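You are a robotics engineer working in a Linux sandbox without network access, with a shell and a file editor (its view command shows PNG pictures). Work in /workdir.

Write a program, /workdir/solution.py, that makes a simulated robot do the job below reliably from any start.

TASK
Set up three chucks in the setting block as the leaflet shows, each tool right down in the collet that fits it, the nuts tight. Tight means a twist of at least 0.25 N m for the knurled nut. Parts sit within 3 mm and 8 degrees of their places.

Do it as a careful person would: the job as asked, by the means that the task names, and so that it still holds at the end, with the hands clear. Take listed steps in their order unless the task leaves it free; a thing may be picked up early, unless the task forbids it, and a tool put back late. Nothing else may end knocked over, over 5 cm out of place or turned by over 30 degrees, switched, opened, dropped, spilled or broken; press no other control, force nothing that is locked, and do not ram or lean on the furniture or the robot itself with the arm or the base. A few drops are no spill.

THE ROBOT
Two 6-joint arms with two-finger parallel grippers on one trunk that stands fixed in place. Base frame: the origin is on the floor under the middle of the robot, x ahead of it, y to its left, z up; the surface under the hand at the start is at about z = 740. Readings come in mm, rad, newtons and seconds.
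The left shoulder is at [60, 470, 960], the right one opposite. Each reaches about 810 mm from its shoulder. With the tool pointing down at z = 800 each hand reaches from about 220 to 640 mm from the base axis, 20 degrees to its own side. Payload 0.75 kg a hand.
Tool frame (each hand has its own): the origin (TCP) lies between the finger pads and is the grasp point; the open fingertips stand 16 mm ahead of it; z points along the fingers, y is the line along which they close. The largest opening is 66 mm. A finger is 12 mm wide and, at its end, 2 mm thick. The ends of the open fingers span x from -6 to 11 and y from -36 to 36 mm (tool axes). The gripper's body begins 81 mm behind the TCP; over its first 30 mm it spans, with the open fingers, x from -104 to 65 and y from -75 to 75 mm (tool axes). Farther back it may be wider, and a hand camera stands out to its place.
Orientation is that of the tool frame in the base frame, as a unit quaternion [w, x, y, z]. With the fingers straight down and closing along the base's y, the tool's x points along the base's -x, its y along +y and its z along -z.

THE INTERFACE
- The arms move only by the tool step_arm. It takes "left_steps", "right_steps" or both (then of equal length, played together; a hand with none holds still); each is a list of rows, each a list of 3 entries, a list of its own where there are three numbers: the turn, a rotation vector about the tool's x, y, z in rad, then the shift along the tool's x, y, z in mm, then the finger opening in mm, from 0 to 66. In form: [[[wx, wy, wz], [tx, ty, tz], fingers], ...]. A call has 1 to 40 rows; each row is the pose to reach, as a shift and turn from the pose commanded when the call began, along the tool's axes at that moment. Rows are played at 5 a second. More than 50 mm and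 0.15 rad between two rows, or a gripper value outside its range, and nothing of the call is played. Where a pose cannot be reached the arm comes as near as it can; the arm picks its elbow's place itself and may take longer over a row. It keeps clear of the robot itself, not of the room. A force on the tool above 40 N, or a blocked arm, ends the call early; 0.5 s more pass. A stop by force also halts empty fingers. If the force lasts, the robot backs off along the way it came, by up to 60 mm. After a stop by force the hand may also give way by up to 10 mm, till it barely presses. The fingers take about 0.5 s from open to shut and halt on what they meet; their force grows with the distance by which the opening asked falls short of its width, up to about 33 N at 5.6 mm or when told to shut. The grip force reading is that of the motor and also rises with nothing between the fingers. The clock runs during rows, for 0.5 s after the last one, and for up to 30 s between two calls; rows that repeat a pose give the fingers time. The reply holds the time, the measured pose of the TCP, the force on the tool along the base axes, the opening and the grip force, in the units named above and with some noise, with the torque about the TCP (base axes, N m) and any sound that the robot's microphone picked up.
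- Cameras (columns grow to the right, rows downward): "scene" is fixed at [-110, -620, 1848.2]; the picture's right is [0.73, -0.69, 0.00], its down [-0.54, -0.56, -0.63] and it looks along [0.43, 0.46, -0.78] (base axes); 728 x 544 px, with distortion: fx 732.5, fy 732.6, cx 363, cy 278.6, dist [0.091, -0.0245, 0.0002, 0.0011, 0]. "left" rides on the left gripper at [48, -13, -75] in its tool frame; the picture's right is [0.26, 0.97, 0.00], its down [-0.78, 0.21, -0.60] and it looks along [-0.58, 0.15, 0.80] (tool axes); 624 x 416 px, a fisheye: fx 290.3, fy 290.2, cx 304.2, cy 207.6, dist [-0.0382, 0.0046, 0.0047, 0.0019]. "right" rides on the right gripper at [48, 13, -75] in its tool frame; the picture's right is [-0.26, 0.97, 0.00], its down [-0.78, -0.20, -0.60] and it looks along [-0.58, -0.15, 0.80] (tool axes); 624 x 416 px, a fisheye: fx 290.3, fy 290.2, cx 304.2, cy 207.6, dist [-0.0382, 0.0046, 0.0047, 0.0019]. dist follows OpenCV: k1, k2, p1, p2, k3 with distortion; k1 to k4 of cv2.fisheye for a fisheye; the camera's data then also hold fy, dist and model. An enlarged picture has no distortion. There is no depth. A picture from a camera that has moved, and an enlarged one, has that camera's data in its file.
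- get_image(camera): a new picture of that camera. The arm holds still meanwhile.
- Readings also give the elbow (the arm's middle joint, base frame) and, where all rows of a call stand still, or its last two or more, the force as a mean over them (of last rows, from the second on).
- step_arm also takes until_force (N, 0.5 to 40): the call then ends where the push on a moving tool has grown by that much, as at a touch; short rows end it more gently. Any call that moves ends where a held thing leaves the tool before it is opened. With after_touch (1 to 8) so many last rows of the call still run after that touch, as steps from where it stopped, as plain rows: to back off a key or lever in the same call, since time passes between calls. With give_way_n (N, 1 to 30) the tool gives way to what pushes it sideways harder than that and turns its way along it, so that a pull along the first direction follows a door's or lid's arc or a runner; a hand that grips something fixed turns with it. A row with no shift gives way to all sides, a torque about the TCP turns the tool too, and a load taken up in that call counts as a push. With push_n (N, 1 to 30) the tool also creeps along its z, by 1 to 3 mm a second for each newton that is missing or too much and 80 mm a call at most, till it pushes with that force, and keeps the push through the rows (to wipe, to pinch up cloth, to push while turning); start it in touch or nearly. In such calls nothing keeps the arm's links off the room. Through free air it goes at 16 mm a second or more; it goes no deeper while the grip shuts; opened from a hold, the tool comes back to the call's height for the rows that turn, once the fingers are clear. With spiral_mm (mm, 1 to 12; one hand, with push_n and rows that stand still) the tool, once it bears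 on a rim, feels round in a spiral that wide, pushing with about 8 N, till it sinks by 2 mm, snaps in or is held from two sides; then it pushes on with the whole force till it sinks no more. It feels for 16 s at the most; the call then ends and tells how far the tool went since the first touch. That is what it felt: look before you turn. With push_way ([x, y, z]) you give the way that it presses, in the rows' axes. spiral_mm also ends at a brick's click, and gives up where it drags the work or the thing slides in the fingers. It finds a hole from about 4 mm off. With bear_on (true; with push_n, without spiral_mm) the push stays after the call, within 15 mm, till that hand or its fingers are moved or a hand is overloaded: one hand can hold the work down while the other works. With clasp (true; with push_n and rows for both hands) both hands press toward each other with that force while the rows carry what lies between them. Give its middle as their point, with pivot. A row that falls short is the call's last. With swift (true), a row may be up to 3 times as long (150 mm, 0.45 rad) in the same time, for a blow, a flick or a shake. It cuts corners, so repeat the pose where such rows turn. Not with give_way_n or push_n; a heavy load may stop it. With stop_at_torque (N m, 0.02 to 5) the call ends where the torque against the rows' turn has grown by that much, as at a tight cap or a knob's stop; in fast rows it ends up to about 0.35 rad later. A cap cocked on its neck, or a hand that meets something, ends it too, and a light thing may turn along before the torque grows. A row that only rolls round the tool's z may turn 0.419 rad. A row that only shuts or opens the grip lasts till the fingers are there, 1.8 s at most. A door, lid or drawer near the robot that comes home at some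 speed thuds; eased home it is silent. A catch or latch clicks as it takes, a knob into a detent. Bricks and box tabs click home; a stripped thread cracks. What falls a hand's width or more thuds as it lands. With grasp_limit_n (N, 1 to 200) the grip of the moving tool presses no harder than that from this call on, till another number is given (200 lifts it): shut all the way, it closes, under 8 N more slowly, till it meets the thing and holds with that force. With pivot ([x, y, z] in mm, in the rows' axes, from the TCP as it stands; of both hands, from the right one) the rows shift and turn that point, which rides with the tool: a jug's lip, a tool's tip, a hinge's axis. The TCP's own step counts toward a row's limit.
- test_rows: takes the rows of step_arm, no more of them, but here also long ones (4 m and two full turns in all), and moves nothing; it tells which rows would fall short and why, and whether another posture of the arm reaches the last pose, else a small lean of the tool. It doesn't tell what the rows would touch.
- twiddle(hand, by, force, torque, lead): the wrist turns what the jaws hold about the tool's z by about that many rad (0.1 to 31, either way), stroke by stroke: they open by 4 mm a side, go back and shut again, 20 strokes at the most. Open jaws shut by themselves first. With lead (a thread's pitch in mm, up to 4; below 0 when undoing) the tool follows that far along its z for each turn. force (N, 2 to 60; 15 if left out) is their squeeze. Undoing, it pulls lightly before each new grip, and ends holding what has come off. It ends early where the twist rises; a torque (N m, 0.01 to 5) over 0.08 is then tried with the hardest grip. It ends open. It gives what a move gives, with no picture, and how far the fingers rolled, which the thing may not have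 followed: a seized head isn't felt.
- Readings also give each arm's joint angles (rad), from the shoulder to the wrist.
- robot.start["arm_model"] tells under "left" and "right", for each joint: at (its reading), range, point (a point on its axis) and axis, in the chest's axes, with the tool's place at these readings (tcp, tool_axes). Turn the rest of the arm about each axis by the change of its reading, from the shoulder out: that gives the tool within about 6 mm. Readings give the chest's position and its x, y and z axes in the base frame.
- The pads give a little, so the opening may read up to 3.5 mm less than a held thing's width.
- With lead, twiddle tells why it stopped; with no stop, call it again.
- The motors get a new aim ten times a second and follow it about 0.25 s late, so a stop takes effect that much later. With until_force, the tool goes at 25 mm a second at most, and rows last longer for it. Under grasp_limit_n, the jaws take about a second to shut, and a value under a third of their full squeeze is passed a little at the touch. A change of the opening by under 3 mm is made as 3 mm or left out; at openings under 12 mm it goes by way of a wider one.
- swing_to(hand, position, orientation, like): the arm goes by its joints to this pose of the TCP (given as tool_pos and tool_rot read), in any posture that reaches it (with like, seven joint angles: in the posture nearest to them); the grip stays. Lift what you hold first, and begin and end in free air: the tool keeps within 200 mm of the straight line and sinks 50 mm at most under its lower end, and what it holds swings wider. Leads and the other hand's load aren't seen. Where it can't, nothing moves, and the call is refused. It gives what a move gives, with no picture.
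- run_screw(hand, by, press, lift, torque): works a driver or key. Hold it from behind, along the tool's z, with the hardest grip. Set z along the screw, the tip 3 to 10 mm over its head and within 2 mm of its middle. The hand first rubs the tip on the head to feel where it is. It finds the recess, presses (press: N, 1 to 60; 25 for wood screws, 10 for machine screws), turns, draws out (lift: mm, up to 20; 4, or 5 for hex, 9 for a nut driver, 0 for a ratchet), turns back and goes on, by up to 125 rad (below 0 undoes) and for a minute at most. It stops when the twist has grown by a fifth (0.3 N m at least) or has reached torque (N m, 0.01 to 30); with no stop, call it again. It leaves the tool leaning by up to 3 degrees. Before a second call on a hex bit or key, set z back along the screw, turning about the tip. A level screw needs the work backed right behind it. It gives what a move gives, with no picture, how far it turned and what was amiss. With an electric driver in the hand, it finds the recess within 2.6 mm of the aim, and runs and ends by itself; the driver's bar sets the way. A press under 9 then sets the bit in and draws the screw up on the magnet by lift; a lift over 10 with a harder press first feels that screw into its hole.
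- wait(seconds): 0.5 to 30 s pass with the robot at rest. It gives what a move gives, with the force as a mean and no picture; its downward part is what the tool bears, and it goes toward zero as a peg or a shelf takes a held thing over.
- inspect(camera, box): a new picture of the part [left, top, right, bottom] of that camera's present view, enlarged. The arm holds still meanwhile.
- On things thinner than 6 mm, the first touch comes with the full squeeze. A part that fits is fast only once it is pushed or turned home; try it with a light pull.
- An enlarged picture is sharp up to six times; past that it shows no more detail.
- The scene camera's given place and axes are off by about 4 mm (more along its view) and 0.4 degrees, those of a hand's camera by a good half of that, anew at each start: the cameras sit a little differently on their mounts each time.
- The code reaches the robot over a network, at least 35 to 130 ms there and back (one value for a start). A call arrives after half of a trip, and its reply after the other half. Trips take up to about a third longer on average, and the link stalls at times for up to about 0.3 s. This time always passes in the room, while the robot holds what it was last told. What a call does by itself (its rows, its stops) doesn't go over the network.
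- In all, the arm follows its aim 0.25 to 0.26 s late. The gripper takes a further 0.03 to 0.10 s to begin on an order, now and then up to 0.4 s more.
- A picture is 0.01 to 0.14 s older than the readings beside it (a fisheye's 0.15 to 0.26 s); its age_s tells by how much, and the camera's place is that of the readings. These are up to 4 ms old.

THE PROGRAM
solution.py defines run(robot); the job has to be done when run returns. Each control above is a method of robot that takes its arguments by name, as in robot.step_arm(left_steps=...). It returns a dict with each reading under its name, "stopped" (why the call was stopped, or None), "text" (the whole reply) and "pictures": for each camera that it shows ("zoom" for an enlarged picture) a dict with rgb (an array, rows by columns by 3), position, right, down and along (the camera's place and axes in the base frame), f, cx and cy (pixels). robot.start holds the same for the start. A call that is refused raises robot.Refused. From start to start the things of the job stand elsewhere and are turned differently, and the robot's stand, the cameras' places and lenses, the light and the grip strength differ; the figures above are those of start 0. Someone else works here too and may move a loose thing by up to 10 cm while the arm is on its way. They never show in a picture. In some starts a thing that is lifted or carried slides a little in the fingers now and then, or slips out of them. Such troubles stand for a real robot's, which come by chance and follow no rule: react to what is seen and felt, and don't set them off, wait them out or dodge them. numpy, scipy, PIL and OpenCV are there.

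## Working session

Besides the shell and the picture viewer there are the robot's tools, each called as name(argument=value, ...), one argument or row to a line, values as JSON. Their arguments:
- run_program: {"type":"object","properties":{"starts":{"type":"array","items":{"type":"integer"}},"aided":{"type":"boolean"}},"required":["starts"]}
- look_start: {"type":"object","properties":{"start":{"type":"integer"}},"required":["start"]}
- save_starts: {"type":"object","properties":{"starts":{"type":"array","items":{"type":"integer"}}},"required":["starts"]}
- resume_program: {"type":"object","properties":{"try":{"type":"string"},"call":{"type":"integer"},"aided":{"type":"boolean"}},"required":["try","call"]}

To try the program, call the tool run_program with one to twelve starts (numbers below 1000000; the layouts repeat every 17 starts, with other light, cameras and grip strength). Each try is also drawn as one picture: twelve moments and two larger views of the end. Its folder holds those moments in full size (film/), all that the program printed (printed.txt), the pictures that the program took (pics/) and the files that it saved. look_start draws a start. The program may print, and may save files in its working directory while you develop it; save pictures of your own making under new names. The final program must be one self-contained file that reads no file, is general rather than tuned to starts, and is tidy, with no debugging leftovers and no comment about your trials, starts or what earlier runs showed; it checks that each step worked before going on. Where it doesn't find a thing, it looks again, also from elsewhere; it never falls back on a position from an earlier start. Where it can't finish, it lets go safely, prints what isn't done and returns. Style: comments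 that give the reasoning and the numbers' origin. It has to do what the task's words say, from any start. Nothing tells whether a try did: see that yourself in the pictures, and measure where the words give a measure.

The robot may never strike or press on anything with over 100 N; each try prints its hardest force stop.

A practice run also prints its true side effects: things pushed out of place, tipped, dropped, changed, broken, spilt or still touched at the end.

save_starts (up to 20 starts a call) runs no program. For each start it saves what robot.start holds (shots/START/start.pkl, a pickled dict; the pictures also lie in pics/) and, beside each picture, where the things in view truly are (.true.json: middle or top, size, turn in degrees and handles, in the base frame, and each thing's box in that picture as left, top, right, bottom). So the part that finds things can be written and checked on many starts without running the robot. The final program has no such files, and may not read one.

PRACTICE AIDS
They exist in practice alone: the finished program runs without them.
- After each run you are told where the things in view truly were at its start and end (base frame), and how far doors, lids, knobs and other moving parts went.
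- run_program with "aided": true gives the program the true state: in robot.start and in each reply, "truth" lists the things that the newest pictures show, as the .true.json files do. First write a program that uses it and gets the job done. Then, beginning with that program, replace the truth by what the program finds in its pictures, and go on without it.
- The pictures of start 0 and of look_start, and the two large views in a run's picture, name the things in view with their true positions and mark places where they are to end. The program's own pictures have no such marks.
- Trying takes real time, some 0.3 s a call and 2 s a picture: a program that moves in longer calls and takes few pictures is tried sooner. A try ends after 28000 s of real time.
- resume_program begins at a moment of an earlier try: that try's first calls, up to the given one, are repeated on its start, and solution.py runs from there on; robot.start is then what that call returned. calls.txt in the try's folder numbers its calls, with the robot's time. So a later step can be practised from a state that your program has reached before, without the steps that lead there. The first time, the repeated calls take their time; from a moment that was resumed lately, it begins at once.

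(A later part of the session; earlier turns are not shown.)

```bash
cd /workdir; cat src/c_arm.py
```

```text
# ----------------------------------------------------------------------- arm

# Link lengths and shoulders, worked out from robot.start["arm_model"].
UPPER_ARM, FOREARM, HAND = 305.85, 300.0, 199.8
UPPER_ARM_BEND = np.arctan2(300, 59.55)
SHOULDER = {"left": np.array([60.0, 470.0, 960.0]), "right": np.array([60.0, -470.0, 960.0])}
# The left arm counts some joints the other way round; the third reading is a dummy.
JOINT_SIGN = {"left": np.array([-1, 1, 1, -1, 1, -1]), "right": np.ones(6)}
FLANGE_TO_TOOL = np.array([[0.0, 0, 1], [0, 1, 0], [-1, 0, 0]])
# The joints' ranges, less room for offsets and sag. The elbow (straight at
# 0.2) and the wrist's pitch (straight at 0) also stay off their singular places.
JOINT_LOW = np.array([-2.9, -1.7, 0.45, -2.9, 0.25, -2.9])
JOINT_HIGH = np.array([2.9, 1.17, 2.95, 2.9, 2.08, 2.9])
WIDE_OPEN = 66.0


def forward(side, q):
    """The tool's pose for joint angles q (any array of them)."""
    q = np.asarray(q, float)
    upper, fore = UPPER_ARM_BEND - q[..., 1], np.pi / 2 - q[..., 1] - q[..., 2]
    out = UPPER_ARM * np.cos(upper) + FOREARM * np.cos(fore)
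    high = UPPER_ARM * np.sin(upper) + FOREARM * np.sin(fore)
    wrist = SHOULDER[side] + np.stack([out * np.cos(q[..., 0]), out * np.sin(q[..., 0]), high], -1)
    R = (spin(2, q[..., 0]) @ spin(1, -fore) @ spin(0, q[..., 3]) @ spin(1, q[..., 4])
         @ spin(0, q[..., 5]) @ FLANGE_TO_TOOL)
    return frame(R, wrist + HAND * R[..., :, 2])


def backward(side, T):
    """Joint angles (elbow up) for tool poses; out of reach, the elbow comes out straight."""
    R = T[..., :3, :3]
    w = T[..., :3, 3] - HAND * R[..., :, 2] - SHOULDER[side]
    d = length(w)
    waist, slope = np.arctan2(w[..., 1], w[..., 0]), np.arcsin(w[..., 2] / d)
    square = UPPER_ARM ** 2 - FOREARM ** 2
    upper = slope + np.arccos(np.clip((d * d + square) / (2 * UPPER_ARM * d), -1, 1))
    fore = slope - np.arccos(np.clip((d * d - square) / (2 * FOREARM * d), -1, 1))
    M = np.swapaxes(spin(2, waist) @ spin(1, -fore), -1, -2) @ R @ FLANGE_TO_TOOL.T
    shoulder = UPPER_ARM_BEND - upper
    return np.stack([waist, shoulder, np.pi / 2 - shoulder - fore,
                     np.arctan2(M[..., 1, 0], -M[..., 2, 0]),
                     np.arccos(np.clip(M[..., 0, 0], -1, 1)),
                     np.arctan2(M[..., 0, 1], M[..., 0, 2])], -1)


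def joint_room(q):
    """How far the tightest joint is inside its working range (below 0: outside)."""
    return np.minimum(q - JOINT_LOW, JOINT_HIGH - q).min(-1)


def difference(A, B):
    """Shift and turn (base axes) that lead from pose B to pose A."""
    return np.r_[A[:3, 3] - B[:3, 3], turn_of(A[:3, :3] @ B[:3, :3].T)]


def jacobian(side, q, point=(0, 0, 0)):
    """How a point given in the tool frame moves and turns with each joint."""
    T = forward(side, q + np.vstack([np.zeros(6), 1e-5 * np.eye(6)])) @ frame(p=point)
    D = T[1:, :3, :3] @ T[0, :3, :3].T
    return np.vstack([(T[1:, :3, 3] - T[0, :3, 3]).T, D[:, 2, 1], D[:, 0, 2], D[:, 1, 0]]) / 1e-5


def stated_camera(data):
    u, _, v = np.linalg.svd(np.array([data["right"], data["down"], data["along"]], float).T)
    return frame(u @ v, data["position"])


class Arm:
    """One arm, steered by its joints.

    The readings differ from the truth by a fixed offset in each joint and by the
    camera's seat (self.error, found by calibrate). The joints also come to rest
    off their aim, by sag and by friction that trails the last movement. That lag
    is learned from every free move and added to the aim beforehand.
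    """

    # Lag of each joint in mrad, per unit of: constant, own weight's lever (m), load's
    # moment (N m), direction, direction times moment. From the readings at rest.
    LAG = np.array([[0, 0, 25, -5, 0], [-3, 48, 7, -11, -2], [0, 32, 6, -6, -1],
                    [0, 9, 40, -4, 0], [0, 10, 22, -3, 0], [0, 0, 40, -5, 0]]) * 1e-3
    LAG_DOUBT = np.array([[1, 0, 0, 1, 0], [4, 8, 2, 3, 1], [4, 10, 2, 3, 1],
                          [2, 5, 10, 2, 0], [2, 5, 5, 2, 0], [2, 0, 0, 2, 0]]) * 1e-3
    LAG_SCATTER = np.array([1.2, 3, 5, 3, 4.5, 3]) * 1e-3

    def __init__(self, robot, side):
        self.robot, self.side = robot, side
        self.error = np.zeros(12)
        self.lag = self.LAG.copy()
        self.lag_doubt = np.array([np.diag(d ** 2) for d in self.LAG_DOUBT])
        self.direction = np.zeros(6)
        self.opening = WIDE_OPEN
        self.held = None
        self.aim_known = True
        self.take(robot.start)
        self.aim = self.read - self.expected_lag(self.read, self.direction)
        self.seat = inverse(forward(side, self.read)) @ stated_camera(robot.start["pictures"][side])
        self.eye = Camera(robot, self)

    def take(self, reply):
        """Keep a reply's readings. Pose and joints are each rounded; together they are finer."""
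        side = self.side
        w, x, y, z = reply[side + "_tool_rot"]
        pose = frame(Rotation.from_quat([x, y, z, w]).as_matrix(), reply[side + "_tool_pos"])
        joints = np.array(reply[side + "_joint angles"])[[0, 1, 3, 4, 5, 6]] * JOINT_SIGN[side]
        self.read = self.joints_at(pose, joints, turn_doubt=6e-4, joint_doubt=6e-4)
        self.gap = reply[side + "_finger_gap"]
        self.squeeze = reply[side + "_finger_force"]
        self.reply = reply

    def order(self, control, **arguments):
        try:
            self.take(control(**arguments))
        except self.robot.Refused as refusal:
            raise Trouble("the %s arm refused: %s" % (self.side, refusal)) from None

    def joints_at(self, pose, guess, turn_doubt, joint_doubt):
        weight = 1 / np.repeat([0.06, turn_doubt], 3)
        J = jacobian(self.side, guess) * weight[:, None]
        miss = difference(pose, forward(self.side, guess)) * weight
        return guess + np.linalg.solve(J.T @ J + np.eye(6) / joint_doubt ** 2, J.T @ miss)

    @property
    def joints(self):
        return self.read + self.error[:6]

    @property
    def pose(self):
        return forward(self.side, self.joints)

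    def links(self):
        """Points along the arm, from the shoulder to the fingertips."""
        wrist, tips = apply(self.pose, [(0, 0, -HAND), (0, 0, 16)])
        corners = [SHOULDER[self.side], self.reply[self.side + "_elbow"], wrist, tips]
        return np.concatenate([np.linspace(a, b, 10) for a, b in zip(corners, corners[1:])])

    def camera(self, read, error=None):
        error = self.error if error is None else error
        return forward(self.side, read + error[:6]) @ self.seat @ motion(error[6:], np.zeros(3))

    def lag_terms(self, q, direction, push=0.0):
        """Pushing down on something acts on the joints like a load that pulls up."""
        at = self.held.in_hand[:3, 3] if self.held else np.zeros(3)
        weight = self.held.shape.weight if self.held else 0.0
        lever = -jacobian(self.side, q, (0, 0, -HAND))[2] / 1000
        load = -jacobian(self.side, q, at)[2] / 1000
        lever[3:] = load[3:]
        return np.stack([np.ones(6), lever, (weight - push) * load, direction, direction * weight * np.abs(load)], 1)

    def expected_lag(self, q, direction, push=0.0):
        return (self.lag * self.lag_terms(q, direction, push)).sum(1)

    def learn_lag(self, moved):
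        terms = self.lag_terms(self.read, self.direction)
        for j in np.flatnonzero(moved):
            P, h = self.lag_doubt[j], terms[j]
            spread = h @ P @ h + self.LAG_SCATTER[j] ** 2
            surprise = self.read[j] - self.aim[j] - self.lag[j] @ h
            if surprise ** 2 < 16 * spread:
                self.lag[j] += P @ h / spread * surprise
                P -= np.outer(P @ h, P @ h) / spread
                P[[0, 3], [0, 3]] += (self.LAG_SCATTER[j] * np.array([0.15, 0.07])) ** 2

    def play(self, aims, opening=None, **options):
        """Send joint aims as rows. Tells whether they ended at a torque stop; other stops are trouble."""
        if opening is not None:
            self.opening = float(np.clip(opening, 0, WIDE_OPEN))
        aims = self.within_row_limits(aims)
        for first in range(0, len(aims), 40):
            part = aims[first:first + 40]
            steps = inverse(forward(self.side, self.aim)) @ forward(self.side, part)
            rows = [[turn_of(T[:3, :3]).tolist(), T[:3, 3].tolist(), self.opening] for T in steps]
            self.order(self.robot.step_arm, **{self.side + "_steps": rows}, **options)
            self.aim = part[-1]
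            if self.check_reply():
                return True
        return False

    def check_reply(self):
        stopped, part = self.reply["stopped"], self.held
        # The thinnest place of any part is 6 mm, and the pads give by up to 3.5.
        slipped = part is not None and self.gap < 2.5
        if slipped:
            part.pose, part.in_hand, part.lost, self.held = self.held_pose, None, True, None
        if stopped:
            self.direction, self.aim_known = np.zeros(6), False
            self.aim = self.read - self.expected_lag(self.read, self.direction)
        if slipped:
            raise Trouble("the %s slipped out of the fingers" % part.shape.name)
        if stopped and "torque" not in stopped:
            raise Trouble("the %s arm %s" % (self.side, stopped))
        return bool(stopped)

    def within_row_limits(self, aims):
        rows, last = [], self.aim
        for aim in aims:
            step = difference(forward(self.side, aim), forward(self.side, last))
            n = 1 + int(max(length(step[:3]) / 45, length(step[3:]) / 0.135))
            rows += [last + (aim - last) * (k + 1) / n for k in range(n)]
            last = aim
        return np.array(rows)

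    def follow(self, path, opening=None, free=True, rest=1, push=0.0, **options):
        """Go through true joint angles, one a row, and rest for some rows at the last."""
        aims, last, travel = [], self.joints, np.zeros(6)
        for q in path:
            # A joint counts as reversed once it has to go back by 1.5 mrad.
            moves = np.abs(q - last) > 1.5e-3
            way = np.where(moves, np.sign(q - last), self.direction)
            travel = np.where(way == self.direction, travel, 0) + np.where(moves, np.abs(q - last), 0)
            self.direction, last = way, np.where(moves, q, last)
            aims.append(q - self.error[:6] - self.expected_lag(q, way, push))
        stopped = self.play(aims + aims[-1:] * rest, opening, **options)
        if free and self.aim_known:
            self.learn_lag(travel > 3e-3)
        return stopped

    def swing(self, q):
        """Go to true joint angles by swing_to, which also makes the aim known again."""
        self.direction = np.sign(q - self.joints)
        aim = q - self.error[:6] - self.expected_lag(q, self.direction)
        T = forward(self.side, aim)
        x, y, z, w = Rotation.from_matrix(T[:3, :3]).as_quat()
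        like = np.insert(aim * JOINT_SIGN[self.side], 2, 0.0)
        self.order(self.robot.swing_to, hand=self.side, position=T[:3, 3].tolist(),
                   orientation=[w, x, y, z], like=like.tolist())
        self.aim, self.aim_known = aim, True
        self.check_reply()

    def grip(self, opening, rows=2, **options):
        return self.play([self.aim] * rows, opening, **options)

    def relax(self):
        """Aim at where the arm is, so that it leans on nothing."""
        self.direction = np.zeros(6)
        self.follow([self.joints], free=False)

    @property
    def held_pose(self):
        return self.pose @ self.held.in_hand

    def holding_at(self, pose):
        """The tool pose that puts the held part at a pose."""
        return pose @ inverse(self.held.in_hand)

    def line(self, goal, start=None, step=4.0):
        """Joint angles along a straight line of the tool."""
        start = self.pose if start is None else start
        way = difference(goal, start)
        n = 1 + int(max(length(way[:3]) / step, length(way[3:]) / (step / 250)))
        poses = [motion(way * (k + 1) / n, start[:3, 3]) @ start for k in range(n)]
        return backward(self.side, np.array(poses))

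    def glide(self, path, speed=150.0, **options):
        """Follow a path of joint angles at a speed (mm/s), easing in and out."""
        path = np.vstack([self.joints, path])
        T = forward(self.side, path)
        # A joint's turn counts like a shift at the hand's length.
        steps = np.maximum(length(np.diff(T[:, :3, 3], axis=0)),
                           np.abs(np.diff(path, axis=0)).max(1) * HAND) + 1e-9
        along = np.r_[0, np.cumsum(steps)]
        n = 2 + int(along[-1] / (speed / 5))
        rates = np.minimum(np.minimum(np.arange(n) + 1, np.arange(n)[::-1] + 0.4), 2.5)
        marks = np.cumsum(rates) / rates.sum() * along[-1]
        return self.follow(np.stack([np.interp(marks, along, q) for q in path.T], 1), **options)

    def reach(self, goal, within):
        """Glide to a pose in a straight line. One miss may be chance; one that recurs is aimed off."""
        off = np.zeros(3)
        for attempt in range(6):
            self.glide(self.line(shifted(goal, off)), speed=60)
            miss = goal[:3, 3] - self.pose[:3, 3]
            say("  reach", miss)
            if length(miss) < within * (1 + attempt / 6):
                return
            if length(miss) > 14:
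                break
            off += 0.6 * miss * (attempt > 0)
        raise Trouble("the %s hand is held up %.0f mm short" % (self.side, length(miss)))

    def rise(self, height, speed=80.0):
        """Straight up, as far as the joints allow; they have some room beyond their working range."""
        path = self.line(shifted(self.pose, height * UP))
        path = path[np.minimum.accumulate(joint_room(path)) > -0.15]
        if len(path):
            self.glide(path, speed)
```

```bash
cd /workdir; cat src/d_sight.py
```

```text
# --------------------------------------------------------------------- sight

class Picture:
    """A picture with its lens and the best estimate of where it was taken from."""

    def __init__(self, data, pose, hidden_by=(), blur=0.7):
        self.rgb, self.pose, self.hidden_by, self.blur = data["rgb"], pose, list(hidden_by), blur
        self.focal = np.array([data["f"], data.get("fy", data["f"])])
        self.centre = np.array([data["cx"], data["cy"]])
        self.fisheye, self.dist = data.get("model") == "fisheye", data.get("dist")
        self.size = np.array(self.rgb.shape[1::-1])
        # The root evens out the contrast between the black and the bright parts.
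        self.soft = cv2.GaussianBlur(np.sqrt(self.rgb.astype(np.float32) / 255 + 0.02), (0, 0), blur)

    @property
    def eye(self):
        return self.pose[:3, 3]

    def project(self, P):
        q = (np.asarray(P, float) - self.eye) @ self.pose[:3, :3]
        if self.fisheye:
            r = length(q[..., :2]) + 1e-12
            a = np.arctan2(r, q[..., 2])
            xy = q[..., :2] * (a * np.polyval(np.r_[self.dist[::-1], 1], a * a) / r)[..., None]
        else:
            xy = q[..., :2] / np.maximum(q[..., 2:], 1e-3)
            if self.dist is not None:
                k1, k2, p1, p2, k3 = self.dist
                xy = xy.clip(-1.5, 1.5)
                x, y = xy[..., 0], xy[..., 1]
                r2 = x * x + y * y
                xy = xy * (1 + r2 * (k1 + r2 * (k2 + r2 * k3)))[..., None] + np.stack(
                    [2 * p1 * x * y + p2 * (r2 + 2 * x * x), p1 * (r2 + 2 * y * y) + 2 * p2 * x * y], -1)
        return xy * self.focal + self.centre

    def slopes(self, P):
        """Pixels per mm of a point's shift along x, y and z: (..., 3, 2)."""
        return (self.project(P[..., None, :] + 0.01 * np.eye(3)) - self.project(P)[..., None, :]) / 0.01

    def scale(self, P):
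        return float(np.linalg.svd(self.slopes(np.asarray(P, float)))[1].mean())

    def shows(self, pixels, margin=4):
        inside = ((pixels > margin) & (pixels < self.size - 1 - margin)).all(-1)
        # A fisheye's picture is black beyond its circle.
        return inside & (length(pixels - self.centre) < 1.03 * self.focal[0]) if self.fisheye else inside

    def sample(self, image, pixels):
        flat = np.asarray(pixels, np.float32).reshape(-1, 2)
        padded = np.resize(flat, (-(-len(flat) // 512) * 512, 2)).reshape(-1, 512, 2)
        values = cv2.remap(image, padded, None, cv2.INTER_LINEAR, borderMode=cv2.BORDER_REPLICATE)
        return values.reshape(-1, *image.shape[2:])[:len(flat)].reshape(pixels.shape[:-1] + image.shape[2:])

    def unhidden(self, P, things):
        """Which points have a free line of sight past the things."""
        sight = unit(self.eye - P)
        free = np.ones(len(P), bool)
        for thing in list(things) + self.hidden_by:
            reach = np.hypot(thing.shape.radius, thing.shape.height / 2) + 1
            nearest = ((thing.middle - P) * sight).sum(1)
            near = free & (nearest > -reach) & (length(P + nearest[:, None] * sight - thing.middle) < reach)
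            if near.any():
                first = np.maximum(nearest[near] - reach, 1.0)
                last = np.minimum(nearest[near] + reach, length(self.eye - P[near]))
                t = first[:, None] + (last - first)[:, None] * np.linspace(0, 1, 40) ** 1.3
                free[near] = thing.distance(P[near, None] + t[..., None] * sight[near, None]).min(1) > -0.45
        return free

    def edges_of(self, things, others=()):
        """The things' edges that this picture should show, in the base frame."""
        E = np.concatenate([apply(t.pose, t.shape.edges(apply(inverse(t.pose), self.eye))) for t in things])
        E = E[self.shows(self.project(E[:, 2]))]
        return E[self.unhidden(E[:, 2], list(things) + list(others))]

    def match(self, E, reach):
        """Seek each edge across its run, up to reach pixels: its normal, offset and strength."""
        pixels = self.project(E)
        along = unit(pixels[:, -1] - pixels[:, 0])
        normal = np.stack([-along[:, 1], along[:, 0]], 1)
        step = max(0.5, reach / 16)
        k = max(1, int(round(1.4 * self.blur / step)))
        offsets = step * np.arange(-int(reach / step) - k - 1, int(reach / step) + k + 2)
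        profile = self.sample(self.soft, pixels[:, :, None] + offsets[:, None] * normal[:, None, None]).mean(1)
        rise, offsets = length(profile[:, 2 * k:] - profile[:, :-2 * k]), offsets[k:-k]
        peaks = np.zeros_like(rise)
        peaks[:, 1:-1] = rise[:, 1:-1] * ((rise[:, 1:-1] >= rise[:, 2:]) & (rise[:, 1:-1] > rise[:, :-2]))
        # The root keeps a glint from outbidding the edge that lies where it should.
        best = np.argmax(np.sqrt(peaks) * np.exp(-(offsets / reach) ** 2), 1).clip(1, len(offsets) - 2)
        before, top, after = (rise[np.arange(len(E)), best + i] for i in (-1, 0, 1))
        offset = offsets[best] + step * np.clip((after - before) / (2 * (2 * top - before - after) + 1e-9), -0.5, 0.5)
        return normal, offset, peaks[np.arange(len(E)), best]


class Fit:
    """The rigid motion that lays the edges of some things onto pictures.

    doubt: a 6 x n matrix whose columns are the shifts and turns (about the point
    pivot) that are thought possible, one standard deviation each.
    reaches: how far edges are sought in each round, in mm.
    """

    EDGE = 0.025      # the least rise over two pixels that counts as an edge; grain stays below it

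    def __init__(self, pictures, things, doubt, reaches, others=(), pivot=None, start=None):
        self.things, self.doubt, first = things, doubt, things[0]
        self.pivot = first.middle if pivot is None else pivot
        if first.shape.yaw_doubt:
            axis = first.pose[:3, 2] * first.shape.yaw_doubt
            self.doubt = np.c_[doubt, np.r_[np.cross(axis, self.pivot - first.middle), axis]]
        self.u = np.zeros(self.doubt.shape[1]) if start is None else np.array(start, float)
        self.seen = self.good = 0
        self.edges, self.information = [], np.zeros((6, 6))
        for reach in reaches:
            if not self.improve(pictures, others, reach):
                break

    @property
    def move(self):
        return motion(self.doubt @ self.u, self.pivot)

    @property
    def share(self):
        """The share of the edges in view that were found where they belong."""
        return self.good / max(self.seen, 12)

    @property
    def merit(self):
        return self.good * self.share

    @property
    def poses(self):
        return [self.move @ thing.pose for thing in self.things]

    def improve(self, pictures, others, reach):
        moved = [Thing(thing.shape, pose) for thing, pose in zip(self.things, self.poses)]
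        pivot = apply(self.move, self.pivot)
        rows, self.edges = [], []
        for picture in pictures:
            E = picture.edges_of(moved, others)
            self.edges.append(E)
            if len(E):
                scale = picture.scale(E[:, 2].mean(0))
                pixels = max(reach * scale, 2.0)
                normal, offset, rise = picture.match(E, pixels)
                per_mm = (picture.slopes(E[:, 2]) * normal[:, None]).sum(-1)
                # An edge is good to about half a pixel, or to the 0.15 mm of the shapes.
                rows.append(np.c_[per_mm, np.cross(E[:, 2] - pivot, per_mm), offset, rise,
                                  np.tile([pixels, np.hypot(0.5, 0.15 * scale)], (len(E), 1))])
        if not rows:
            self.seen = self.good = 0
            return False
        rows = np.concatenate(rows)
        J, (offset, rise, pixels, noise) = rows[:, :6], rows[:, 6:].T
        A, change = J @ self.doubt, np.zeros(len(self.u))
        for share in (0.5, 0.35, 0.25, 0.2):
            width = np.maximum(share * pixels, noise)
            weight = np.minimum(rise / (2 * self.EDGE), 1) ** 2 / (1 + ((offset - A @ change) / width) ** 2) ** 2
            weight /= 4 * width ** 2
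            self.covariance = np.linalg.inv((A.T * weight) @ A + np.eye(len(self.u)))
            change = self.covariance @ ((A.T * weight) @ offset - self.u)
        self.u = self.u + change
        self.information = (J.T * weight) @ J
        self.found = (np.abs(offset - A @ change) < 2 * noise) & (rise > self.EDGE)
        self.seen, self.good = len(rows), int(self.found.sum())
        return True


def doubts(x=0, y=0, z=0, roll=0, pitch=0, yaw=0, axes=np.eye(3)):
    """Standard deviations along and about some axes, as a Fit takes them."""
    sizes = np.array([x, y, z, roll, pitch, yaw], float)
    return (np.kron(np.eye(2), axes) * sizes)[:, sizes > 0]


class Grain:
    """The lie of a picture's edges, blurred, to score a shape at many places at once."""

    def __init__(self, picture, blur):
        self.picture = picture
        dx, dy = (cv2.Sobel(picture.soft, cv2.CV_32F, *d, scale=1 / 8) for d in ((1, 0), (0, 1)))
        xx, yy, xy = (dx * dx).sum(2), (dy * dy).sum(2), (dx * dy).sum(2)
        # Doubled angles, so that clutter scores zero; every clear edge counts alike.
        lie = np.stack([xx - yy, 2 * xy], -1) / (xx + yy + Fit.EDGE ** 2)[..., None]
        self.lie = cv2.GaussianBlur(lie, (0, 0), max(blur, 0.5))

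    def score(self, E, shifts):
        """The mean agreement of the edges E with the picture, for each shift (mm)."""
        picture = self.picture
        pixels = picture.project(E)
        along = unit(pixels[:, -1] - pixels[:, 0])
        wanted = -np.stack([along[:, 0] ** 2 - along[:, 1] ** 2, 2 * along[:, 0] * along[:, 1]], 1)
        at = pixels[:, 2, None].astype(np.float32) + shifts.astype(np.float32) @ picture.slopes(E[:, 2]).astype(np.float32)
        return np.einsum("gsi,gi->s", picture.sample(self.lie, at), wanted.astype(np.float32)) / len(E)


def grid(half, step, axes=np.eye(3)[:2]):
    """Shifts that fill a square, or a cube if three axes are given."""
    marks = np.arange(-half + step / 2, half, step)
    return np.stack(np.meshgrid(*[marks] * len(axes)), -1).reshape(-1, len(axes)) @ np.array(axes)


def seek(picture, thing, moves, shifts, blur, others=()):
    """Score a thing after each of the moves and then each of the shifts; its best pose for each, best first."""
    grain, found = Grain(picture, blur * picture.scale(thing.middle)), []
    for pose in thing.pose @ frame(spin(2, thing.shape.yaws)):
        E = picture.edges_of([Thing(thing.shape, pose)], others)
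        for move in moves if len(E) else ():
            scores = grain.score(apply(move, E), shifts)
            found.append((scores.max(), shifted(move @ pose, shifts[scores.argmax()])))
    return [pose for _, pose in sorted(found, key=lambda f: -f[0])] or [thing.pose]


def best_fit(picture, shape, poses, doubt, reaches, others=(), pivot=None):
    """Fit from each of several first guesses and keep the one that the picture bears out best."""
    return max((Fit([picture], [Thing(shape, pose)], doubt, reaches, others, pivot) for pose in poses),
               key=lambda fit: fit.merit)


class Camera:
    """Takes pictures, whole or enlarged round given points. arm is None for the scene camera."""

    def __init__(self, robot, arm=None):
        self.robot, self.arm = robot, arm
        self.name = arm.side if arm else "scene"
        data = robot.start["pictures"][self.name]
        self.view = Picture(data, stated_camera(data))

    def aimed(self):
        """The camera's present view, for projecting into."""
        if self.arm:
            self.view.pose = self.arm.camera(self.arm.read)
        return self.view

    def take(self, around=None, margin=0.0):
        if around is None:
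            return self.develop(self.robot.get_image(camera=self.name)["pictures"][self.name])
        view = self.aimed()
        pixels = view.project(around)
        margin *= view.scale(np.mean(around, 0))
        low, high = pixels.min(0) - margin, pixels.max(0) + margin
        # Past six times an enlargement shows no more.
        half = np.minimum(max((high - low).max(), view.size[0] / 6), view.size - 2) / 2
        middle = np.clip((low + high) / 2, half, view.size - 1 - half)
        return self.enlarge(np.r_[middle - half, middle + half])

    def enlarge(self, box):
        reply = self.robot.inspect(camera=self.name, box=[int(round(v)) for v in box])
        return self.develop(reply["pictures"]["zoom"])

    def develop(self, data):
        arm = self.arm
        if not arm:
            return Picture(data, self.view.pose)
        # The camera's stated place tells where the joints have crept to meanwhile.
        tool = stated_camera(data) @ inverse(arm.seat)
        arm.read = arm.joints_at(tool, arm.read, turn_doubt=1e-4, joint_doubt=3e-3)
        # A hand camera's enlargements are soft and grainy; more blur costs them no detail.
        picture = Picture(data, arm.camera(arm.read), [Thing(Gripper(arm.gap), arm.pose)],
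                          0.7 if data.get("model") == "fisheye" else 1.1)
        picture.read = arm.read
        return picture

    def mosaic(self, corners, per_mm):
        """One fine picture of a region, pieced together from enlargements."""
        view = self.aimed()
        zoom = np.clip(per_mm / view.scale(corners.mean(0)), 1.5, 6)
        outline = cv2.convexHull(view.project(corners).astype(np.float32))
        low = np.maximum(outline.min((0, 1)), 0)
        high = np.minimum(outline.max((0, 1)), view.size - 1)
        tile = view.size / zoom
        counts = np.ceil((high - low) / (tile - 3)).astype(int)
        tiles = []
        for x in np.linspace(low[0], max(high[0] - tile[0], low[0]), counts[0]):
            for y in np.linspace(low[1], max(high[1] - tile[1], low[1]), counts[1]):
                box = np.minimum([x, y] + tile * [[0, 0], [1, 0], [1, 1], [0, 1]], view.size - 1)
                if cv2.intersectConvexConvex(outline, box.astype(np.float32))[0] > 0.02 * tile.prod():
                    tiles.append(self.enlarge(np.r_[box[0], box[2]]))
        return stitched(tiles, view)


def stitched(tiles, whole):
    """Paste enlargements together, each brought to the whole picture's exposure."""
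    focal = np.mean([t.focal[0] for t in tiles])
    low = np.min([-t.centre / t.focal for t in tiles], 0) * focal
    high = np.max([(t.size - t.centre) / t.focal for t in tiles], 0) * focal
    size = tuple(int(v) for v in high - low)
    canvas = np.zeros(size[::-1] + (3,), np.uint8)
    for t in tiles:
        pixels = (grid(0.5, 0.02, np.eye(2)) + 0.5) * t.size
        sights = apply(t.pose, np.c_[(pixels - t.centre) / t.focal, np.ones(len(pixels))])
        gain = np.median(whole.sample(whole.soft, whole.project(sights)) / t.sample(t.soft, pixels), 0) ** 2
        warp = np.c_[np.diag(focal / t.focal), -t.centre * focal / t.focal - low]
        evened = np.clip(t.rgb[1:-1, 1:-1] * gain, 0, 255).astype(np.uint8)
        warp[:, 2] += warp[:, :2].sum(1)
        cv2.warpAffine(evened, warp, size, canvas, borderMode=cv2.BORDER_TRANSPARENT)
    return Picture({"rgb": canvas, "f": focal, "cx": -low[0], "cy": -low[1]}, whole.pose)
```

```bash
cd /workdir; cat src/e_survey.py
```

```text
# -------------------------------------------------------------------- survey

# The part of the bench that the arms can work on.
BENCH_LOW, BENCH_HIGH = np.array([210.0, -490.0]), np.array([690.0, 390.0])
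BENCH_CORNERS = np.array([(x, y, z) for x in (BENCH_LOW[0], BENCH_HIGH[0])
                          for y in (BENCH_LOW[1], BENCH_HIGH[1]) for z in (TABLE, TABLE + 70)])
# The tool block's three holes: along it, and how high their floors are.
TOOL_HOLES = [frame(p=(0, y, 6)) for y in (-55, 0, 55)]


class Survey:
    """Finds things anywhere on the bench in one picture."""

    CELL = 40.0

    def __init__(self, picture):
        self.picture = picture
        spots = self.spots(12.0)
        spots = spots[picture.shows(picture.project(spots))]
        self.grain = Grain(picture, picture.scale(spots.mean(0)))
        # Most of the bench is bare, so the median is its colour in this light.
        self.bare = np.median(self.colours(spots), 0)

    @staticmethod
    def spots(step):
        x, y = (np.arange(a + step / 2, b, step) for a, b in zip(BENCH_LOW, BENCH_HIGH))
        return np.stack(np.meshgrid(x, y, [TABLE], indexing="ij"), -1)[:, :, 0]

    def colours(self, P):
        return 2 * np.log(self.picture.sample(self.picture.soft, self.picture.project(P)))

    def tone(self, P):
        """Lightness and warmth (red over blue) at points, as logs against the bare bench."""
        colour = self.colours(P) - self.bare
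        return colour.mean(-1), colour[..., 0] - colour[..., 2]

    def looks_right(self, thing):
        """Tell steel, black, gold, wood and the grey block apart; edges alone can mistake them."""
        shape = thing.shape
        if isinstance(shape, Slab):
            top = np.c_[grid(0.4, 0.1, np.eye(2)) * shape.half * 2, np.full(64, shape.height)]
            warmth = np.median(self.tone(apply(thing.pose, top))[1])
            return warmth < -0.2 if shape is BLOCK else warmth > 0.15
        if shape in TOOLS:
            # 67 mm up are the edge finder's red band, the reamer's gold flutes, the test bar's black head.
            facing = unit(apply(inverse(thing.pose), self.picture.eye) * [1, 1, 0])
            band = apply(thing.pose, grid(2, 1, np.eye(3)) + 6 * facing + 67 * UP)
            red, green, blue = self.colours(band).mean(0) - self.bare
            kind = 2 if red < -1.05 else 1 if green - blue > 0.6 else 0
            return shape is TOOLS[kind] and (kind > 0 or red - green > 0.25)
        light, warmth = np.median(self.tone(apply(thing.pose, shape.points * [0.85, 0.85, 1])), 1)
        return light < -0.6 if shape is NUT else light > -0.75 and warmth < 0.3

    def cells(self, behind):
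        """The middles of the cells in view, up to x = behind."""
        spots = self.spots(self.CELL).reshape(-1, 3)
        return spots[(spots[:, 0] < behind + self.CELL / 2) & self.picture.shows(self.picture.project(spots))]

    def unexplained(self, cells, known):
        """Those cells that show edges of something other than the known things."""
        spots = self.spots(3.0) + 8 * UP
        pixels = self.picture.project(spots)
        hidden = ~self.picture.unhidden(spots.reshape(-1, 3), known).reshape(spots.shape[:2])
        edgy = (length(self.picture.sample(self.grain.lie, pixels)) > 0.4) & self.picture.shows(pixels)
        edgy = spots[edgy & (cv2.dilate(np.uint8(hidden), np.ones((5, 5))) == 0)]
        return [cell for cell in cells if (np.abs(edgy - cell).max(1) < 0.7 * self.CELL).sum() > 12]

    def places(self, group, poses, cells, step):
        """The best place of a group of things in each cell and pose, best first."""
        shifts, found = grid(self.CELL / 2, step), []
        for cell in cells:
            for pose in poses:
                pose = shifted(pose, cell)
                E = self.picture.edges_of([Thing(t.shape, pose @ t.pose) for t in group])
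                if len(E) >= 15:
                    scores = self.grain.score(E, shifts)
                    found.append((scores.max(), shifted(pose, shifts[scores.argmax()])))
        return [pose for _, pose in sorted(found, key=lambda f: -f[0])]

    def slab(self, shape, yaws, known, riders=()):
        """Find a block by its colour first and then by its edges and those of its riders."""
        spots = self.spots(10.0) + shape.height * UP
        warmth = self.tone(spots)[1]
        likely = self.picture.shows(self.picture.project(spots)) & (warmth < -0.2 if shape is BLOCK else warmth > 0.15)
        group = [Thing(shape, np.eye(4))] + list(riders)
        # A block is narrow: a wide field of its colour is something else.
        likely = likely.astype(np.float32)
        peak = cv2.blur(likely, (5, 5)) - cv2.blur(likely, (25, 25))
        fits = []
        for cell in np.unique((spots[peak > 0.35][:, :2] - BENCH_LOW) // self.CELL, axis=0):
            middle = np.r_[BENCH_LOW + (cell + 0.5) * self.CELL, TABLE]
            if all(thing.distance(middle + 20 * UP) > 0 for thing in known):
                pose = self.places(group, [standing(0, 0, 0, a) for a in yaws], [middle], 2.5)[:1]
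                fits += [Fit([self.picture], [Thing(t.shape, T @ t.pose) for t in group],
                             doubts(4, 4, yaw=0.04), (4, 2, 1, 1), known) for T in pose]
        for fit in sorted(fits, key=lambda f: -f.good):
            thing = Thing(shape, fit.poses[0])
            # The riders only stand in for tools that may be there, so the block has to convince alone.
            fit = Fit([self.picture], [thing], doubts(2, 2, yaw=0.02), (2, 1, 1), known)
            if fit.share > 0.45 and self.looks_right(thing):
                return Thing(shape, fit.poses[0])
        return None

    def tools_in(self, tool_block, shapes):
        """Those of the tools that stand in the block's holes."""
        found, around = [], [tool_block]
        for shape in shapes:
            fits = []
            for hole in TOOL_HOLES:
                guess = [Thing(shape, tool_block.pose @ hole)]
                moves = seek(self.picture, guess, [np.eye(4)], grid(5, 1), 0.7, around)
                fits.append(best_fit([self.picture], guess, moves, doubts(1.5, 1.5), (1.5, 1), around))
            fits = [f for f in fits if f.share > 0.4 and self.looks_right(Thing(shape, f.poses[0]))]
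            found += [Thing(shape, max(fits, key=lambda f: f.merit).poses[0])] if fits else []
        return found

    def parts(self, shapes, count, known, behind, lying=False, doubted=()):
        """Up to count new parts of these like shapes, each as the shape that fits it best.

        doubted: places where a closer look has failed to show such a part.
        """
        typical, cells = shapes[len(shapes) // 2], self.cells(behind)
        poses, doubt = [np.eye(4)], doubts(4, 4)
        if lying:
            # At half a step's yaw the part's ends are 2 mm off, which the blur forgives.
            yaws = np.linspace(0, 2 * np.pi, int(typical.height * 0.8), endpoint=False)
            poses, doubt = frame(spin(2, yaws)) @ typical.lying, doubts(4, 4, 0, 0.02, 0.02, 0.06)
            cells = self.unexplained(cells, known)
        likely = (Thing(typical, pose) for pose in self.places([Thing(typical, np.eye(4))], poses, cells, 2.0))
        found = []
        for guess in islice((t for t in likely if has_room(t, known) and self.looks_right(t)), 30):
            fits = [Fit([self.picture], [Thing(s, guess.pose)], doubt, (2, 1, 1), known) for s in shapes]
            fit = max(fits, key=lambda f: f.good)
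            thing = Thing(fit.things[0].shape, fit.poses[0])
            # Something that is mostly hidden could be borrowing the edges of what hides it.
            if fit.share > 0.55 and fit.good >= 25 and self.looks_right(thing):
                found.append((fit.merit * 0.4 ** sum(length(p - thing.middle) < 20 for p in doubted), thing))
        chosen = []
        for _, thing in sorted(found, key=lambda f: -f[0]):
            if len(chosen) < count and has_room(thing, chosen):
                chosen.append(thing)
        return chosen


def bore_of(picture, collet):
    """The radius of a collet's bore; its edge shows 0.6 mm farther out, on the chamfer."""
    radii = np.arange(4.5, 9.6, 0.25)
    grain = Grain(picture, 0.25 * picture.scale(collet.middle))
    scores = [grain.score(apply(collet.pose, round_edges(r, 39, 30)), grid(0.75, 0.5)).max() for r in radii]
    return radii[np.argmax(np.convolve(scores, np.ones(3), "same"))] - 0.6


def yaw_scores(picture, body, others, yaws):
    """How well a body's shank agrees with a picture, turned by each of the yaws."""
    grain, scores = Grain(picture, 0.3 * picture.scale(body.middle)), []
    for yaw in yaws:
        turned = Thing(BODY, body.pose @ standing(0, 0, 0, yaw))
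        E = picture.edges_of([turned], others)
        E = E[apply(inverse(turned.pose), E[:, 2])[:, 2] < BODY.SHANK_LENGTH - 1]
        scores.append(grain.score(E, grid(0.75, 0.5)).max() * len(E) / (len(E) + 10) if len(E) else 0.0)
    return np.array(scores)


def has_room(thing, others):
    P = apply(thing.pose, np.vstack([thing.shape.points, thing.shape.points * [0.5, 0.5, 1]]))
    return all(other.distance(P).min() > -4 and length(other.middle - thing.middle) > 24 for other in others)


class Leaflets:
    """The sheets that lean behind the work, their feet at x = foot."""

    LEAN = 63 * DEG

    def __init__(self, foot):
        self.foot = foot

    def distance(self, P):
        return (self.foot - P[..., 0]) * np.sin(self.LEAN) + (P[..., 2] - TABLE) * np.cos(self.LEAN)


class Clutter(Leaflets):
    """Whatever else stands on the bench: all that isn't bare, and the leaflets behind."""

    STEP = 4.0
    HEIGHT = 38.0         # the neighbouring kits' nearest things are lower than this

    def __init__(self, survey, block, known):
        picture, spots = survey.picture, survey.spots(self.STEP)
        light, warmth = survey.tone(spots)
        hidden = ~picture.unhidden(spots.reshape(-1, 3), known).reshape(light.shape)
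        seen = picture.shows(picture.project(spots)) & ~cv2.dilate(np.uint8(hidden), np.ones((7, 7))).astype(bool)
        bare = seen & (np.abs(warmth) < 0.17) & (light > -0.9) & (light < 0.35)
        front = np.flatnonzero(bare.mean(1) > 0.15)[0]
        foreign = cv2.morphologyEx(np.uint8(seen & ~bare), cv2.MORPH_OPEN, np.ones((3, 3)))
        foreign[:front + 4] = 0
        self.gaps = cv2.distanceTransform(1 - foreign, cv2.DIST_L2, 5) * self.STEP
        # The leaflet's foot is where the bare bench ends behind the block.
        x, y = block.pose[:2, 3]
        behind = (spots[:, 0, 0] > x + 100)[:, None] & (np.abs(spots[0, :, 1] - y) < 150)
        covered = np.flatnonzero((foreign * behind).sum(1) > 0.5 * (seen * behind).sum(1) + 5)
        super().__init__(spots[covered[0], 0, 0] - self.STEP if len(covered) else BENCH_HIGH[0])

    def distance(self, P):
        cell = np.clip((P[..., :2] - BENCH_LOW) // self.STEP, 0, np.array(self.gaps.shape) - 1).astype(int)
        beside, above = self.gaps[cell[..., 0], cell[..., 1]] - self.STEP / 2, P[..., 2] - TABLE - self.HEIGHT
        return np.minimum(np.maximum(beside, above), super().distance(P))
```

```bash
cd /workdir; cat src/f_plan.py src/g_calibrate.py
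```

```text
# ------------------------------------------------------------------ planning

CASE_POINTS = Gripper.case_points()


class Bench:
    """All that the hand has to keep clear of."""

    FAR = 28.0            # clearances beyond this are all the same

    def __init__(self, things, clutter=None):
        self.things, self.clutter = list(things), clutter

    def besides(self, *things):
        return [t for t in self.things if t not in things]

    def distance(self, P, without=()):
        found = np.minimum(P[:, 2] - TABLE, self.FAR)
        if self.clutter:
            found = np.minimum(found, self.clutter.distance(P))
        things = [t for t in self.things if t not in without and t.in_hand is None and not t.lost]
        low = np.flatnonzero(P[:, 2] < TABLE + 150 + self.FAR)
        Q = P[low]
        for thing in things:
            reach = np.hypot(thing.shape.radius, thing.shape.height / 2) + self.FAR
            near = low[((Q - thing.middle) ** 2).sum(1) < reach ** 2]
            found[near] = np.minimum(found[near], thing.distance(P[near]))
        return found

    def clearance(self, poses, points, without=()):
        """For each pose, the least distance of some points in its frame from anything."""
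        found = [np.zeros(0)]
        for first in range(0, len(poses), 200):
            T = poses[first:first + 200]
            P = points @ np.swapaxes(T[:, :3, :3], 1, 2) + T[:, None, :3, 3]
            found.append(self.distance(P.reshape(-1, 3), without).reshape(len(T), -1).min(1))
        return np.concatenate(found)

    def hand_clearance(self, poses, opening, without=()):
        # The case is less well known than the fingers, and thin things can poke between its points.
        return np.minimum(self.clearance(poses, Gripper(opening).finger_points(), without),
                          self.clearance(poses, CASE_POINTS, without) - 4)

    def awkwardness(self, side, tools, opening, rise, without=()):
        """A cost for working at each of the tool poses and rising from it; infinite where it can't be done."""
        room = np.min([joint_room(backward(side, shifted(tools, up * UP))) for up in (0, rise / 2, rise)], 0)
        clear = np.zeros(room.shape)
        # Heights are known better than places, and the fingertips work close above things.
        clear[room > 0] = self.hand_clearance(shifted(tools[room > 0], 4 * UP), opening, without)
        # The straighter the elbow and the flatter the hand, the more the hand scatters and yields.
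        straight = np.maximum(1.3 - backward(side, tools)[..., 2], 0)
        cost = (3 * np.maximum(1 - room / 0.25, 0) ** 2 + 5 * np.maximum(1 - clear / 10, 0) ** 2
                + 1.5 * straight ** 2 + 0.3 * (np.arccos(-tools[..., 2, 2].clip(-1, 1)) / (30 * DEG) - 0.8) ** 2)
        return np.where(clear > 3, cost, np.inf)

    def route(self, arm, goal):
        """Legs of joint angles to the goal: up by the shoulder as far as needed, across, down."""
        start, held = arm.joints, arm.held
        lifts = np.array([0, 0.04, 0.08, 0.14, 0.22, 0.32, 0.45, 0.6])
        for up, down in sorted(((a, b) for a in lifts for b in lifts), key=sum):
            corners = [start, start - [0, up, 0, 0, 0, 0], goal - [0, down, 0, 0, 0, 0], goal]
            legs = [np.linspace(a, b, 2 + int(np.abs(b - a).max() / 0.02))
                    for a, b in zip(corners, corners[1:]) if np.any(a != b)]
            poses = forward(arm.side, np.concatenate(legs))
            room = self.hand_clearance(poses, arm.gap)
            if held:
                room = np.minimum(room, self.clearance(poses, apply(held.in_hand, held.shape.points)))
            # Near its ends a route may be as tight as they are. On the way the arm trails by up
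            # to 12 mm, and a part may also slide down in the fingers.
            way = np.r_[0, np.cumsum(length(np.diff(poses[:, :3, 3], axis=0)))]
            wanted = np.minimum(room[0] + 0.2 * way, room[-1] + 0.2 * (way[-1] - way)) - 1.5
            if (room >= np.minimum(wanted, 23 if held else 15)).all():
                return legs
        return None

    def travel(self, arm, goal, opening=None):
        if not arm.aim_known:
            arm.swing(arm.joints)
        legs = self.route(arm, goal)
        if legs is None:
            raise Trouble("no free way for the %s arm" % arm.side)
        for leg in legs:
            arm.glide(leg, speed=150 if arm.held else 220, opening=opening)


def park_joints(side):
    """Beside the trunk, out of the scene camera's way and of the other arm's."""
    sign = 1 if side == "left" else -1
    return backward(side, frame(hand_axes(-sign * 60 * DEG, 0), (130, sign * 230, 1080)))


class Hold:
    """How a shape is gripped: the point z of its axis lies ahead of the TCP, between the pads.

    Heading and tilt of a grasp count in the part's frame; rise is how far the hand lifts.
    """

    HEADINGS = np.arange(0, 360, 5) * DEG

    def __init__(self, z, ahead, width, rise=40.0, tilts=(0, 70)):
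        self.z, self.ahead, self.width, self.rise = z, ahead, width, rise
        self.opening = min(width + 16.0, WIDE_OPEN)
        self.tilts = np.arange(tilts[0], tilts[1] + 1, 5) * DEG
        self.grasps = self.grasp(*np.meshgrid(self.HEADINGS, self.tilts))

    def grasp(self, heading, tilt):
        """The tool's pose in the part's frame. The pads' middle is 2.5 mm off the tool's z."""
        return frame(hand_axes(heading, tilt), (0, 0, self.z)) @ frame(p=(-2.5, 0, -self.ahead))

    def slide(self, part):
        """How far a held part is from where this hold should have it."""
        return length(apply(part.in_hand, self.z * UP) - (2.5, 0, self.ahead))


# The heights keep the fingertips some 3 mm above the bench, the block or the collet.
HOLDS = {BODY: Hold(49, 4, 42), NUT: Hold(12.5, 9, 50),
         TOOLS[0]: Hold(68, 4, 13, 48), TOOLS[1]: Hold(72, 4, 14, 48), TOOLS[2]: Hold(70, 4, 20, 48)}
HOLDS.update({shape: Hold(32, 9, 32) for shape in COLLETS})
# The thinner a lying part, the nearer to the fingertips it has to be taken.
LYING_HOLDS = {BODY: Hold(46, 8, 42, tilts=(20, 130)), NUT: Hold(12.5, 9, 50, tilts=(20, 130)),
               TOOLS[0]: Hold(67, 13, 13, tilts=(30, 130)), TOOLS[1]: Hold(67, 13, 14, tilts=(30, 130)),
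               TOOLS[2]: Hold(68, 11, 20, tilts=(30, 130))}
LYING_HOLDS.update({shape: Hold(32, 10, 32, tilts=(20, 130)) for shape in COLLETS})


# --------------------------------------------------------------- calibration

# Standard deviations of Arm.error: joint offsets, then the camera's seat (shift, turn).
ARM_DOUBT = np.r_[0.015, 0.015, 0.02, 0.04, 0.04, 0.04, 2, 2, 2, 0.004, 0.004, 0.004]


def view_joints(arm, bench, point, count, distances=(220, 270, 340)):
    """Up to count postures, as unlike as may be, from which the hand camera sees a point past the fingers."""
    bearing = np.arctan2(*(point - SHOULDER[arm.side])[1::-1])
    heading, tilt, roll, far = (v.ravel() for v in np.meshgrid(
        np.arange(-60, 61, 15) * DEG, np.arange(0, 61, 10) * DEG, np.array([-30, 0, 30]) * DEG, distances))
    R = hand_axes(bearing + heading, tilt) @ spin(2, roll)
    poses = frame(R, point - R @ arm.seat[:3, 3] - far[:, None] * (R @ unit(np.array([-0.1, 0, 1]))))
    q = backward(arm.side, poses)
    fine = joint_room(q) > 0.12
    fine[fine] = bench.hand_clearance(poses[fine], WIDE_OPEN) > 20
    q, far = q[fine], far[fine]
    chosen = [int(np.argmin(length(q - q.mean(0)) + far / 100))] if len(q) else []
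    while len(chosen) < min(count, len(q)):
        chosen.append(int(np.argmax(length(q[:, None] - q[chosen]).min(1) / far)))
    return q[chosen]


class Sighting:
    """The setting block as one hand picture shows it."""

    def __init__(self, arm, picture, block, slack):
        self.arm, self.picture = arm, picture
        sight = unit(block.middle - picture.eye)
        across = np.linalg.svd(sight[None])[2][1:]
        rolls = [motion(np.r_[0, 0, 0, a * sight], block.middle) for a in np.arange(-4, 5) * 2 * DEG]
        self.fit(block, seek(picture, [block], rolls, grid(slack, 2, across), 1.2)[:3], (5, 3, 2, 1, 0.6))

    def fit(self, block, moves, reaches):
        picture = self.picture
        fit = best_fit([picture], [block], moves, doubts(10, 10, 10, 0.06, 0.06, 0.06), reaches)
        self.sound = fit.share > 0.6 and fit.good > 40
        self.seen = inverse(picture.pose) @ fit.poses[0] @ frame(p=(0, 0, BLOCK.height / 2))
        # Besides the fit's own doubt, the arm's links yield by some tenths of a mm.
        scatter = np.diag(np.repeat([0.25, 0.001], 3) ** 2)
        self.root = np.linalg.cholesky(np.linalg.inv(np.linalg.inv(fit.information + 1e-6 * np.eye(6)) + scatter)).T

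    def misfit(self, error, block_pose):
        return self.root @ difference(self.arm.camera(self.picture.read, error) @ self.seen,
                                      block_pose @ frame(p=(0, 0, BLOCK.height / 2)))


def adjust(arms, block, guess, sightings):
    """Set the arms' errors and the block's pose so that all sightings agree."""
    def unpacked(u):
        errors = {arm: u[3 + 12 * k:15 + 12 * k] * ARM_DOUBT for k, arm in enumerate(arms)}
        return errors, guess @ standing(10 * u[0], 10 * u[1], 0, 0.02 * u[2])

    def misfits(u):
        errors, pose = unpacked(u)
        return np.concatenate([u] + [s.misfit(errors[s.arm], pose) for s in sightings if s.sound])

    errors, block.pose = unpacked(least_squares(misfits, np.zeros(3 + 12 * len(arms)), loss="soft_l1", f_scale=2.5).x)
    for arm in arms:
        arm.error = errors[arm]


def calibrate(arms, block):
    """Learn where the hands truly are from their pictures of the bolted block."""
    # Nothing else is known yet: keep above the tallest tool and short of the leaflet.
    bench = Bench([Thing(Slab("bench", 2000, 2000, 115), standing(500, 0))], Leaflets(block.pose[0, 3] + 110))
    guess, sightings = block.pose, []
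    for arm in arms:
        own = []
        for q in view_joints(arm, bench, block.middle, 14):
            if bench.route(arm, q) is None:
                continue
            bench.travel(arm, q)
            own.append(Sighting(arm, arm.eye.take(), block, 24 if any(s.sound for s in own) else 60))
            adjust(arms, block, guess, sightings + own)
            if sum(s.sound for s in own) == 7:
                break
        if sum(s.sound for s in own) < 4:
            raise Trouble("the %s hand's camera does not find the setting block" % arm.side)
        sightings += own
        bench.travel(arm, park_joints(arm.side))
    for s in sightings:
        s.picture.pose = s.arm.camera(s.picture.read)
        s.fit(block, (), (2, 1, 0.6))
    adjust(arms, block, guess, sightings)
```

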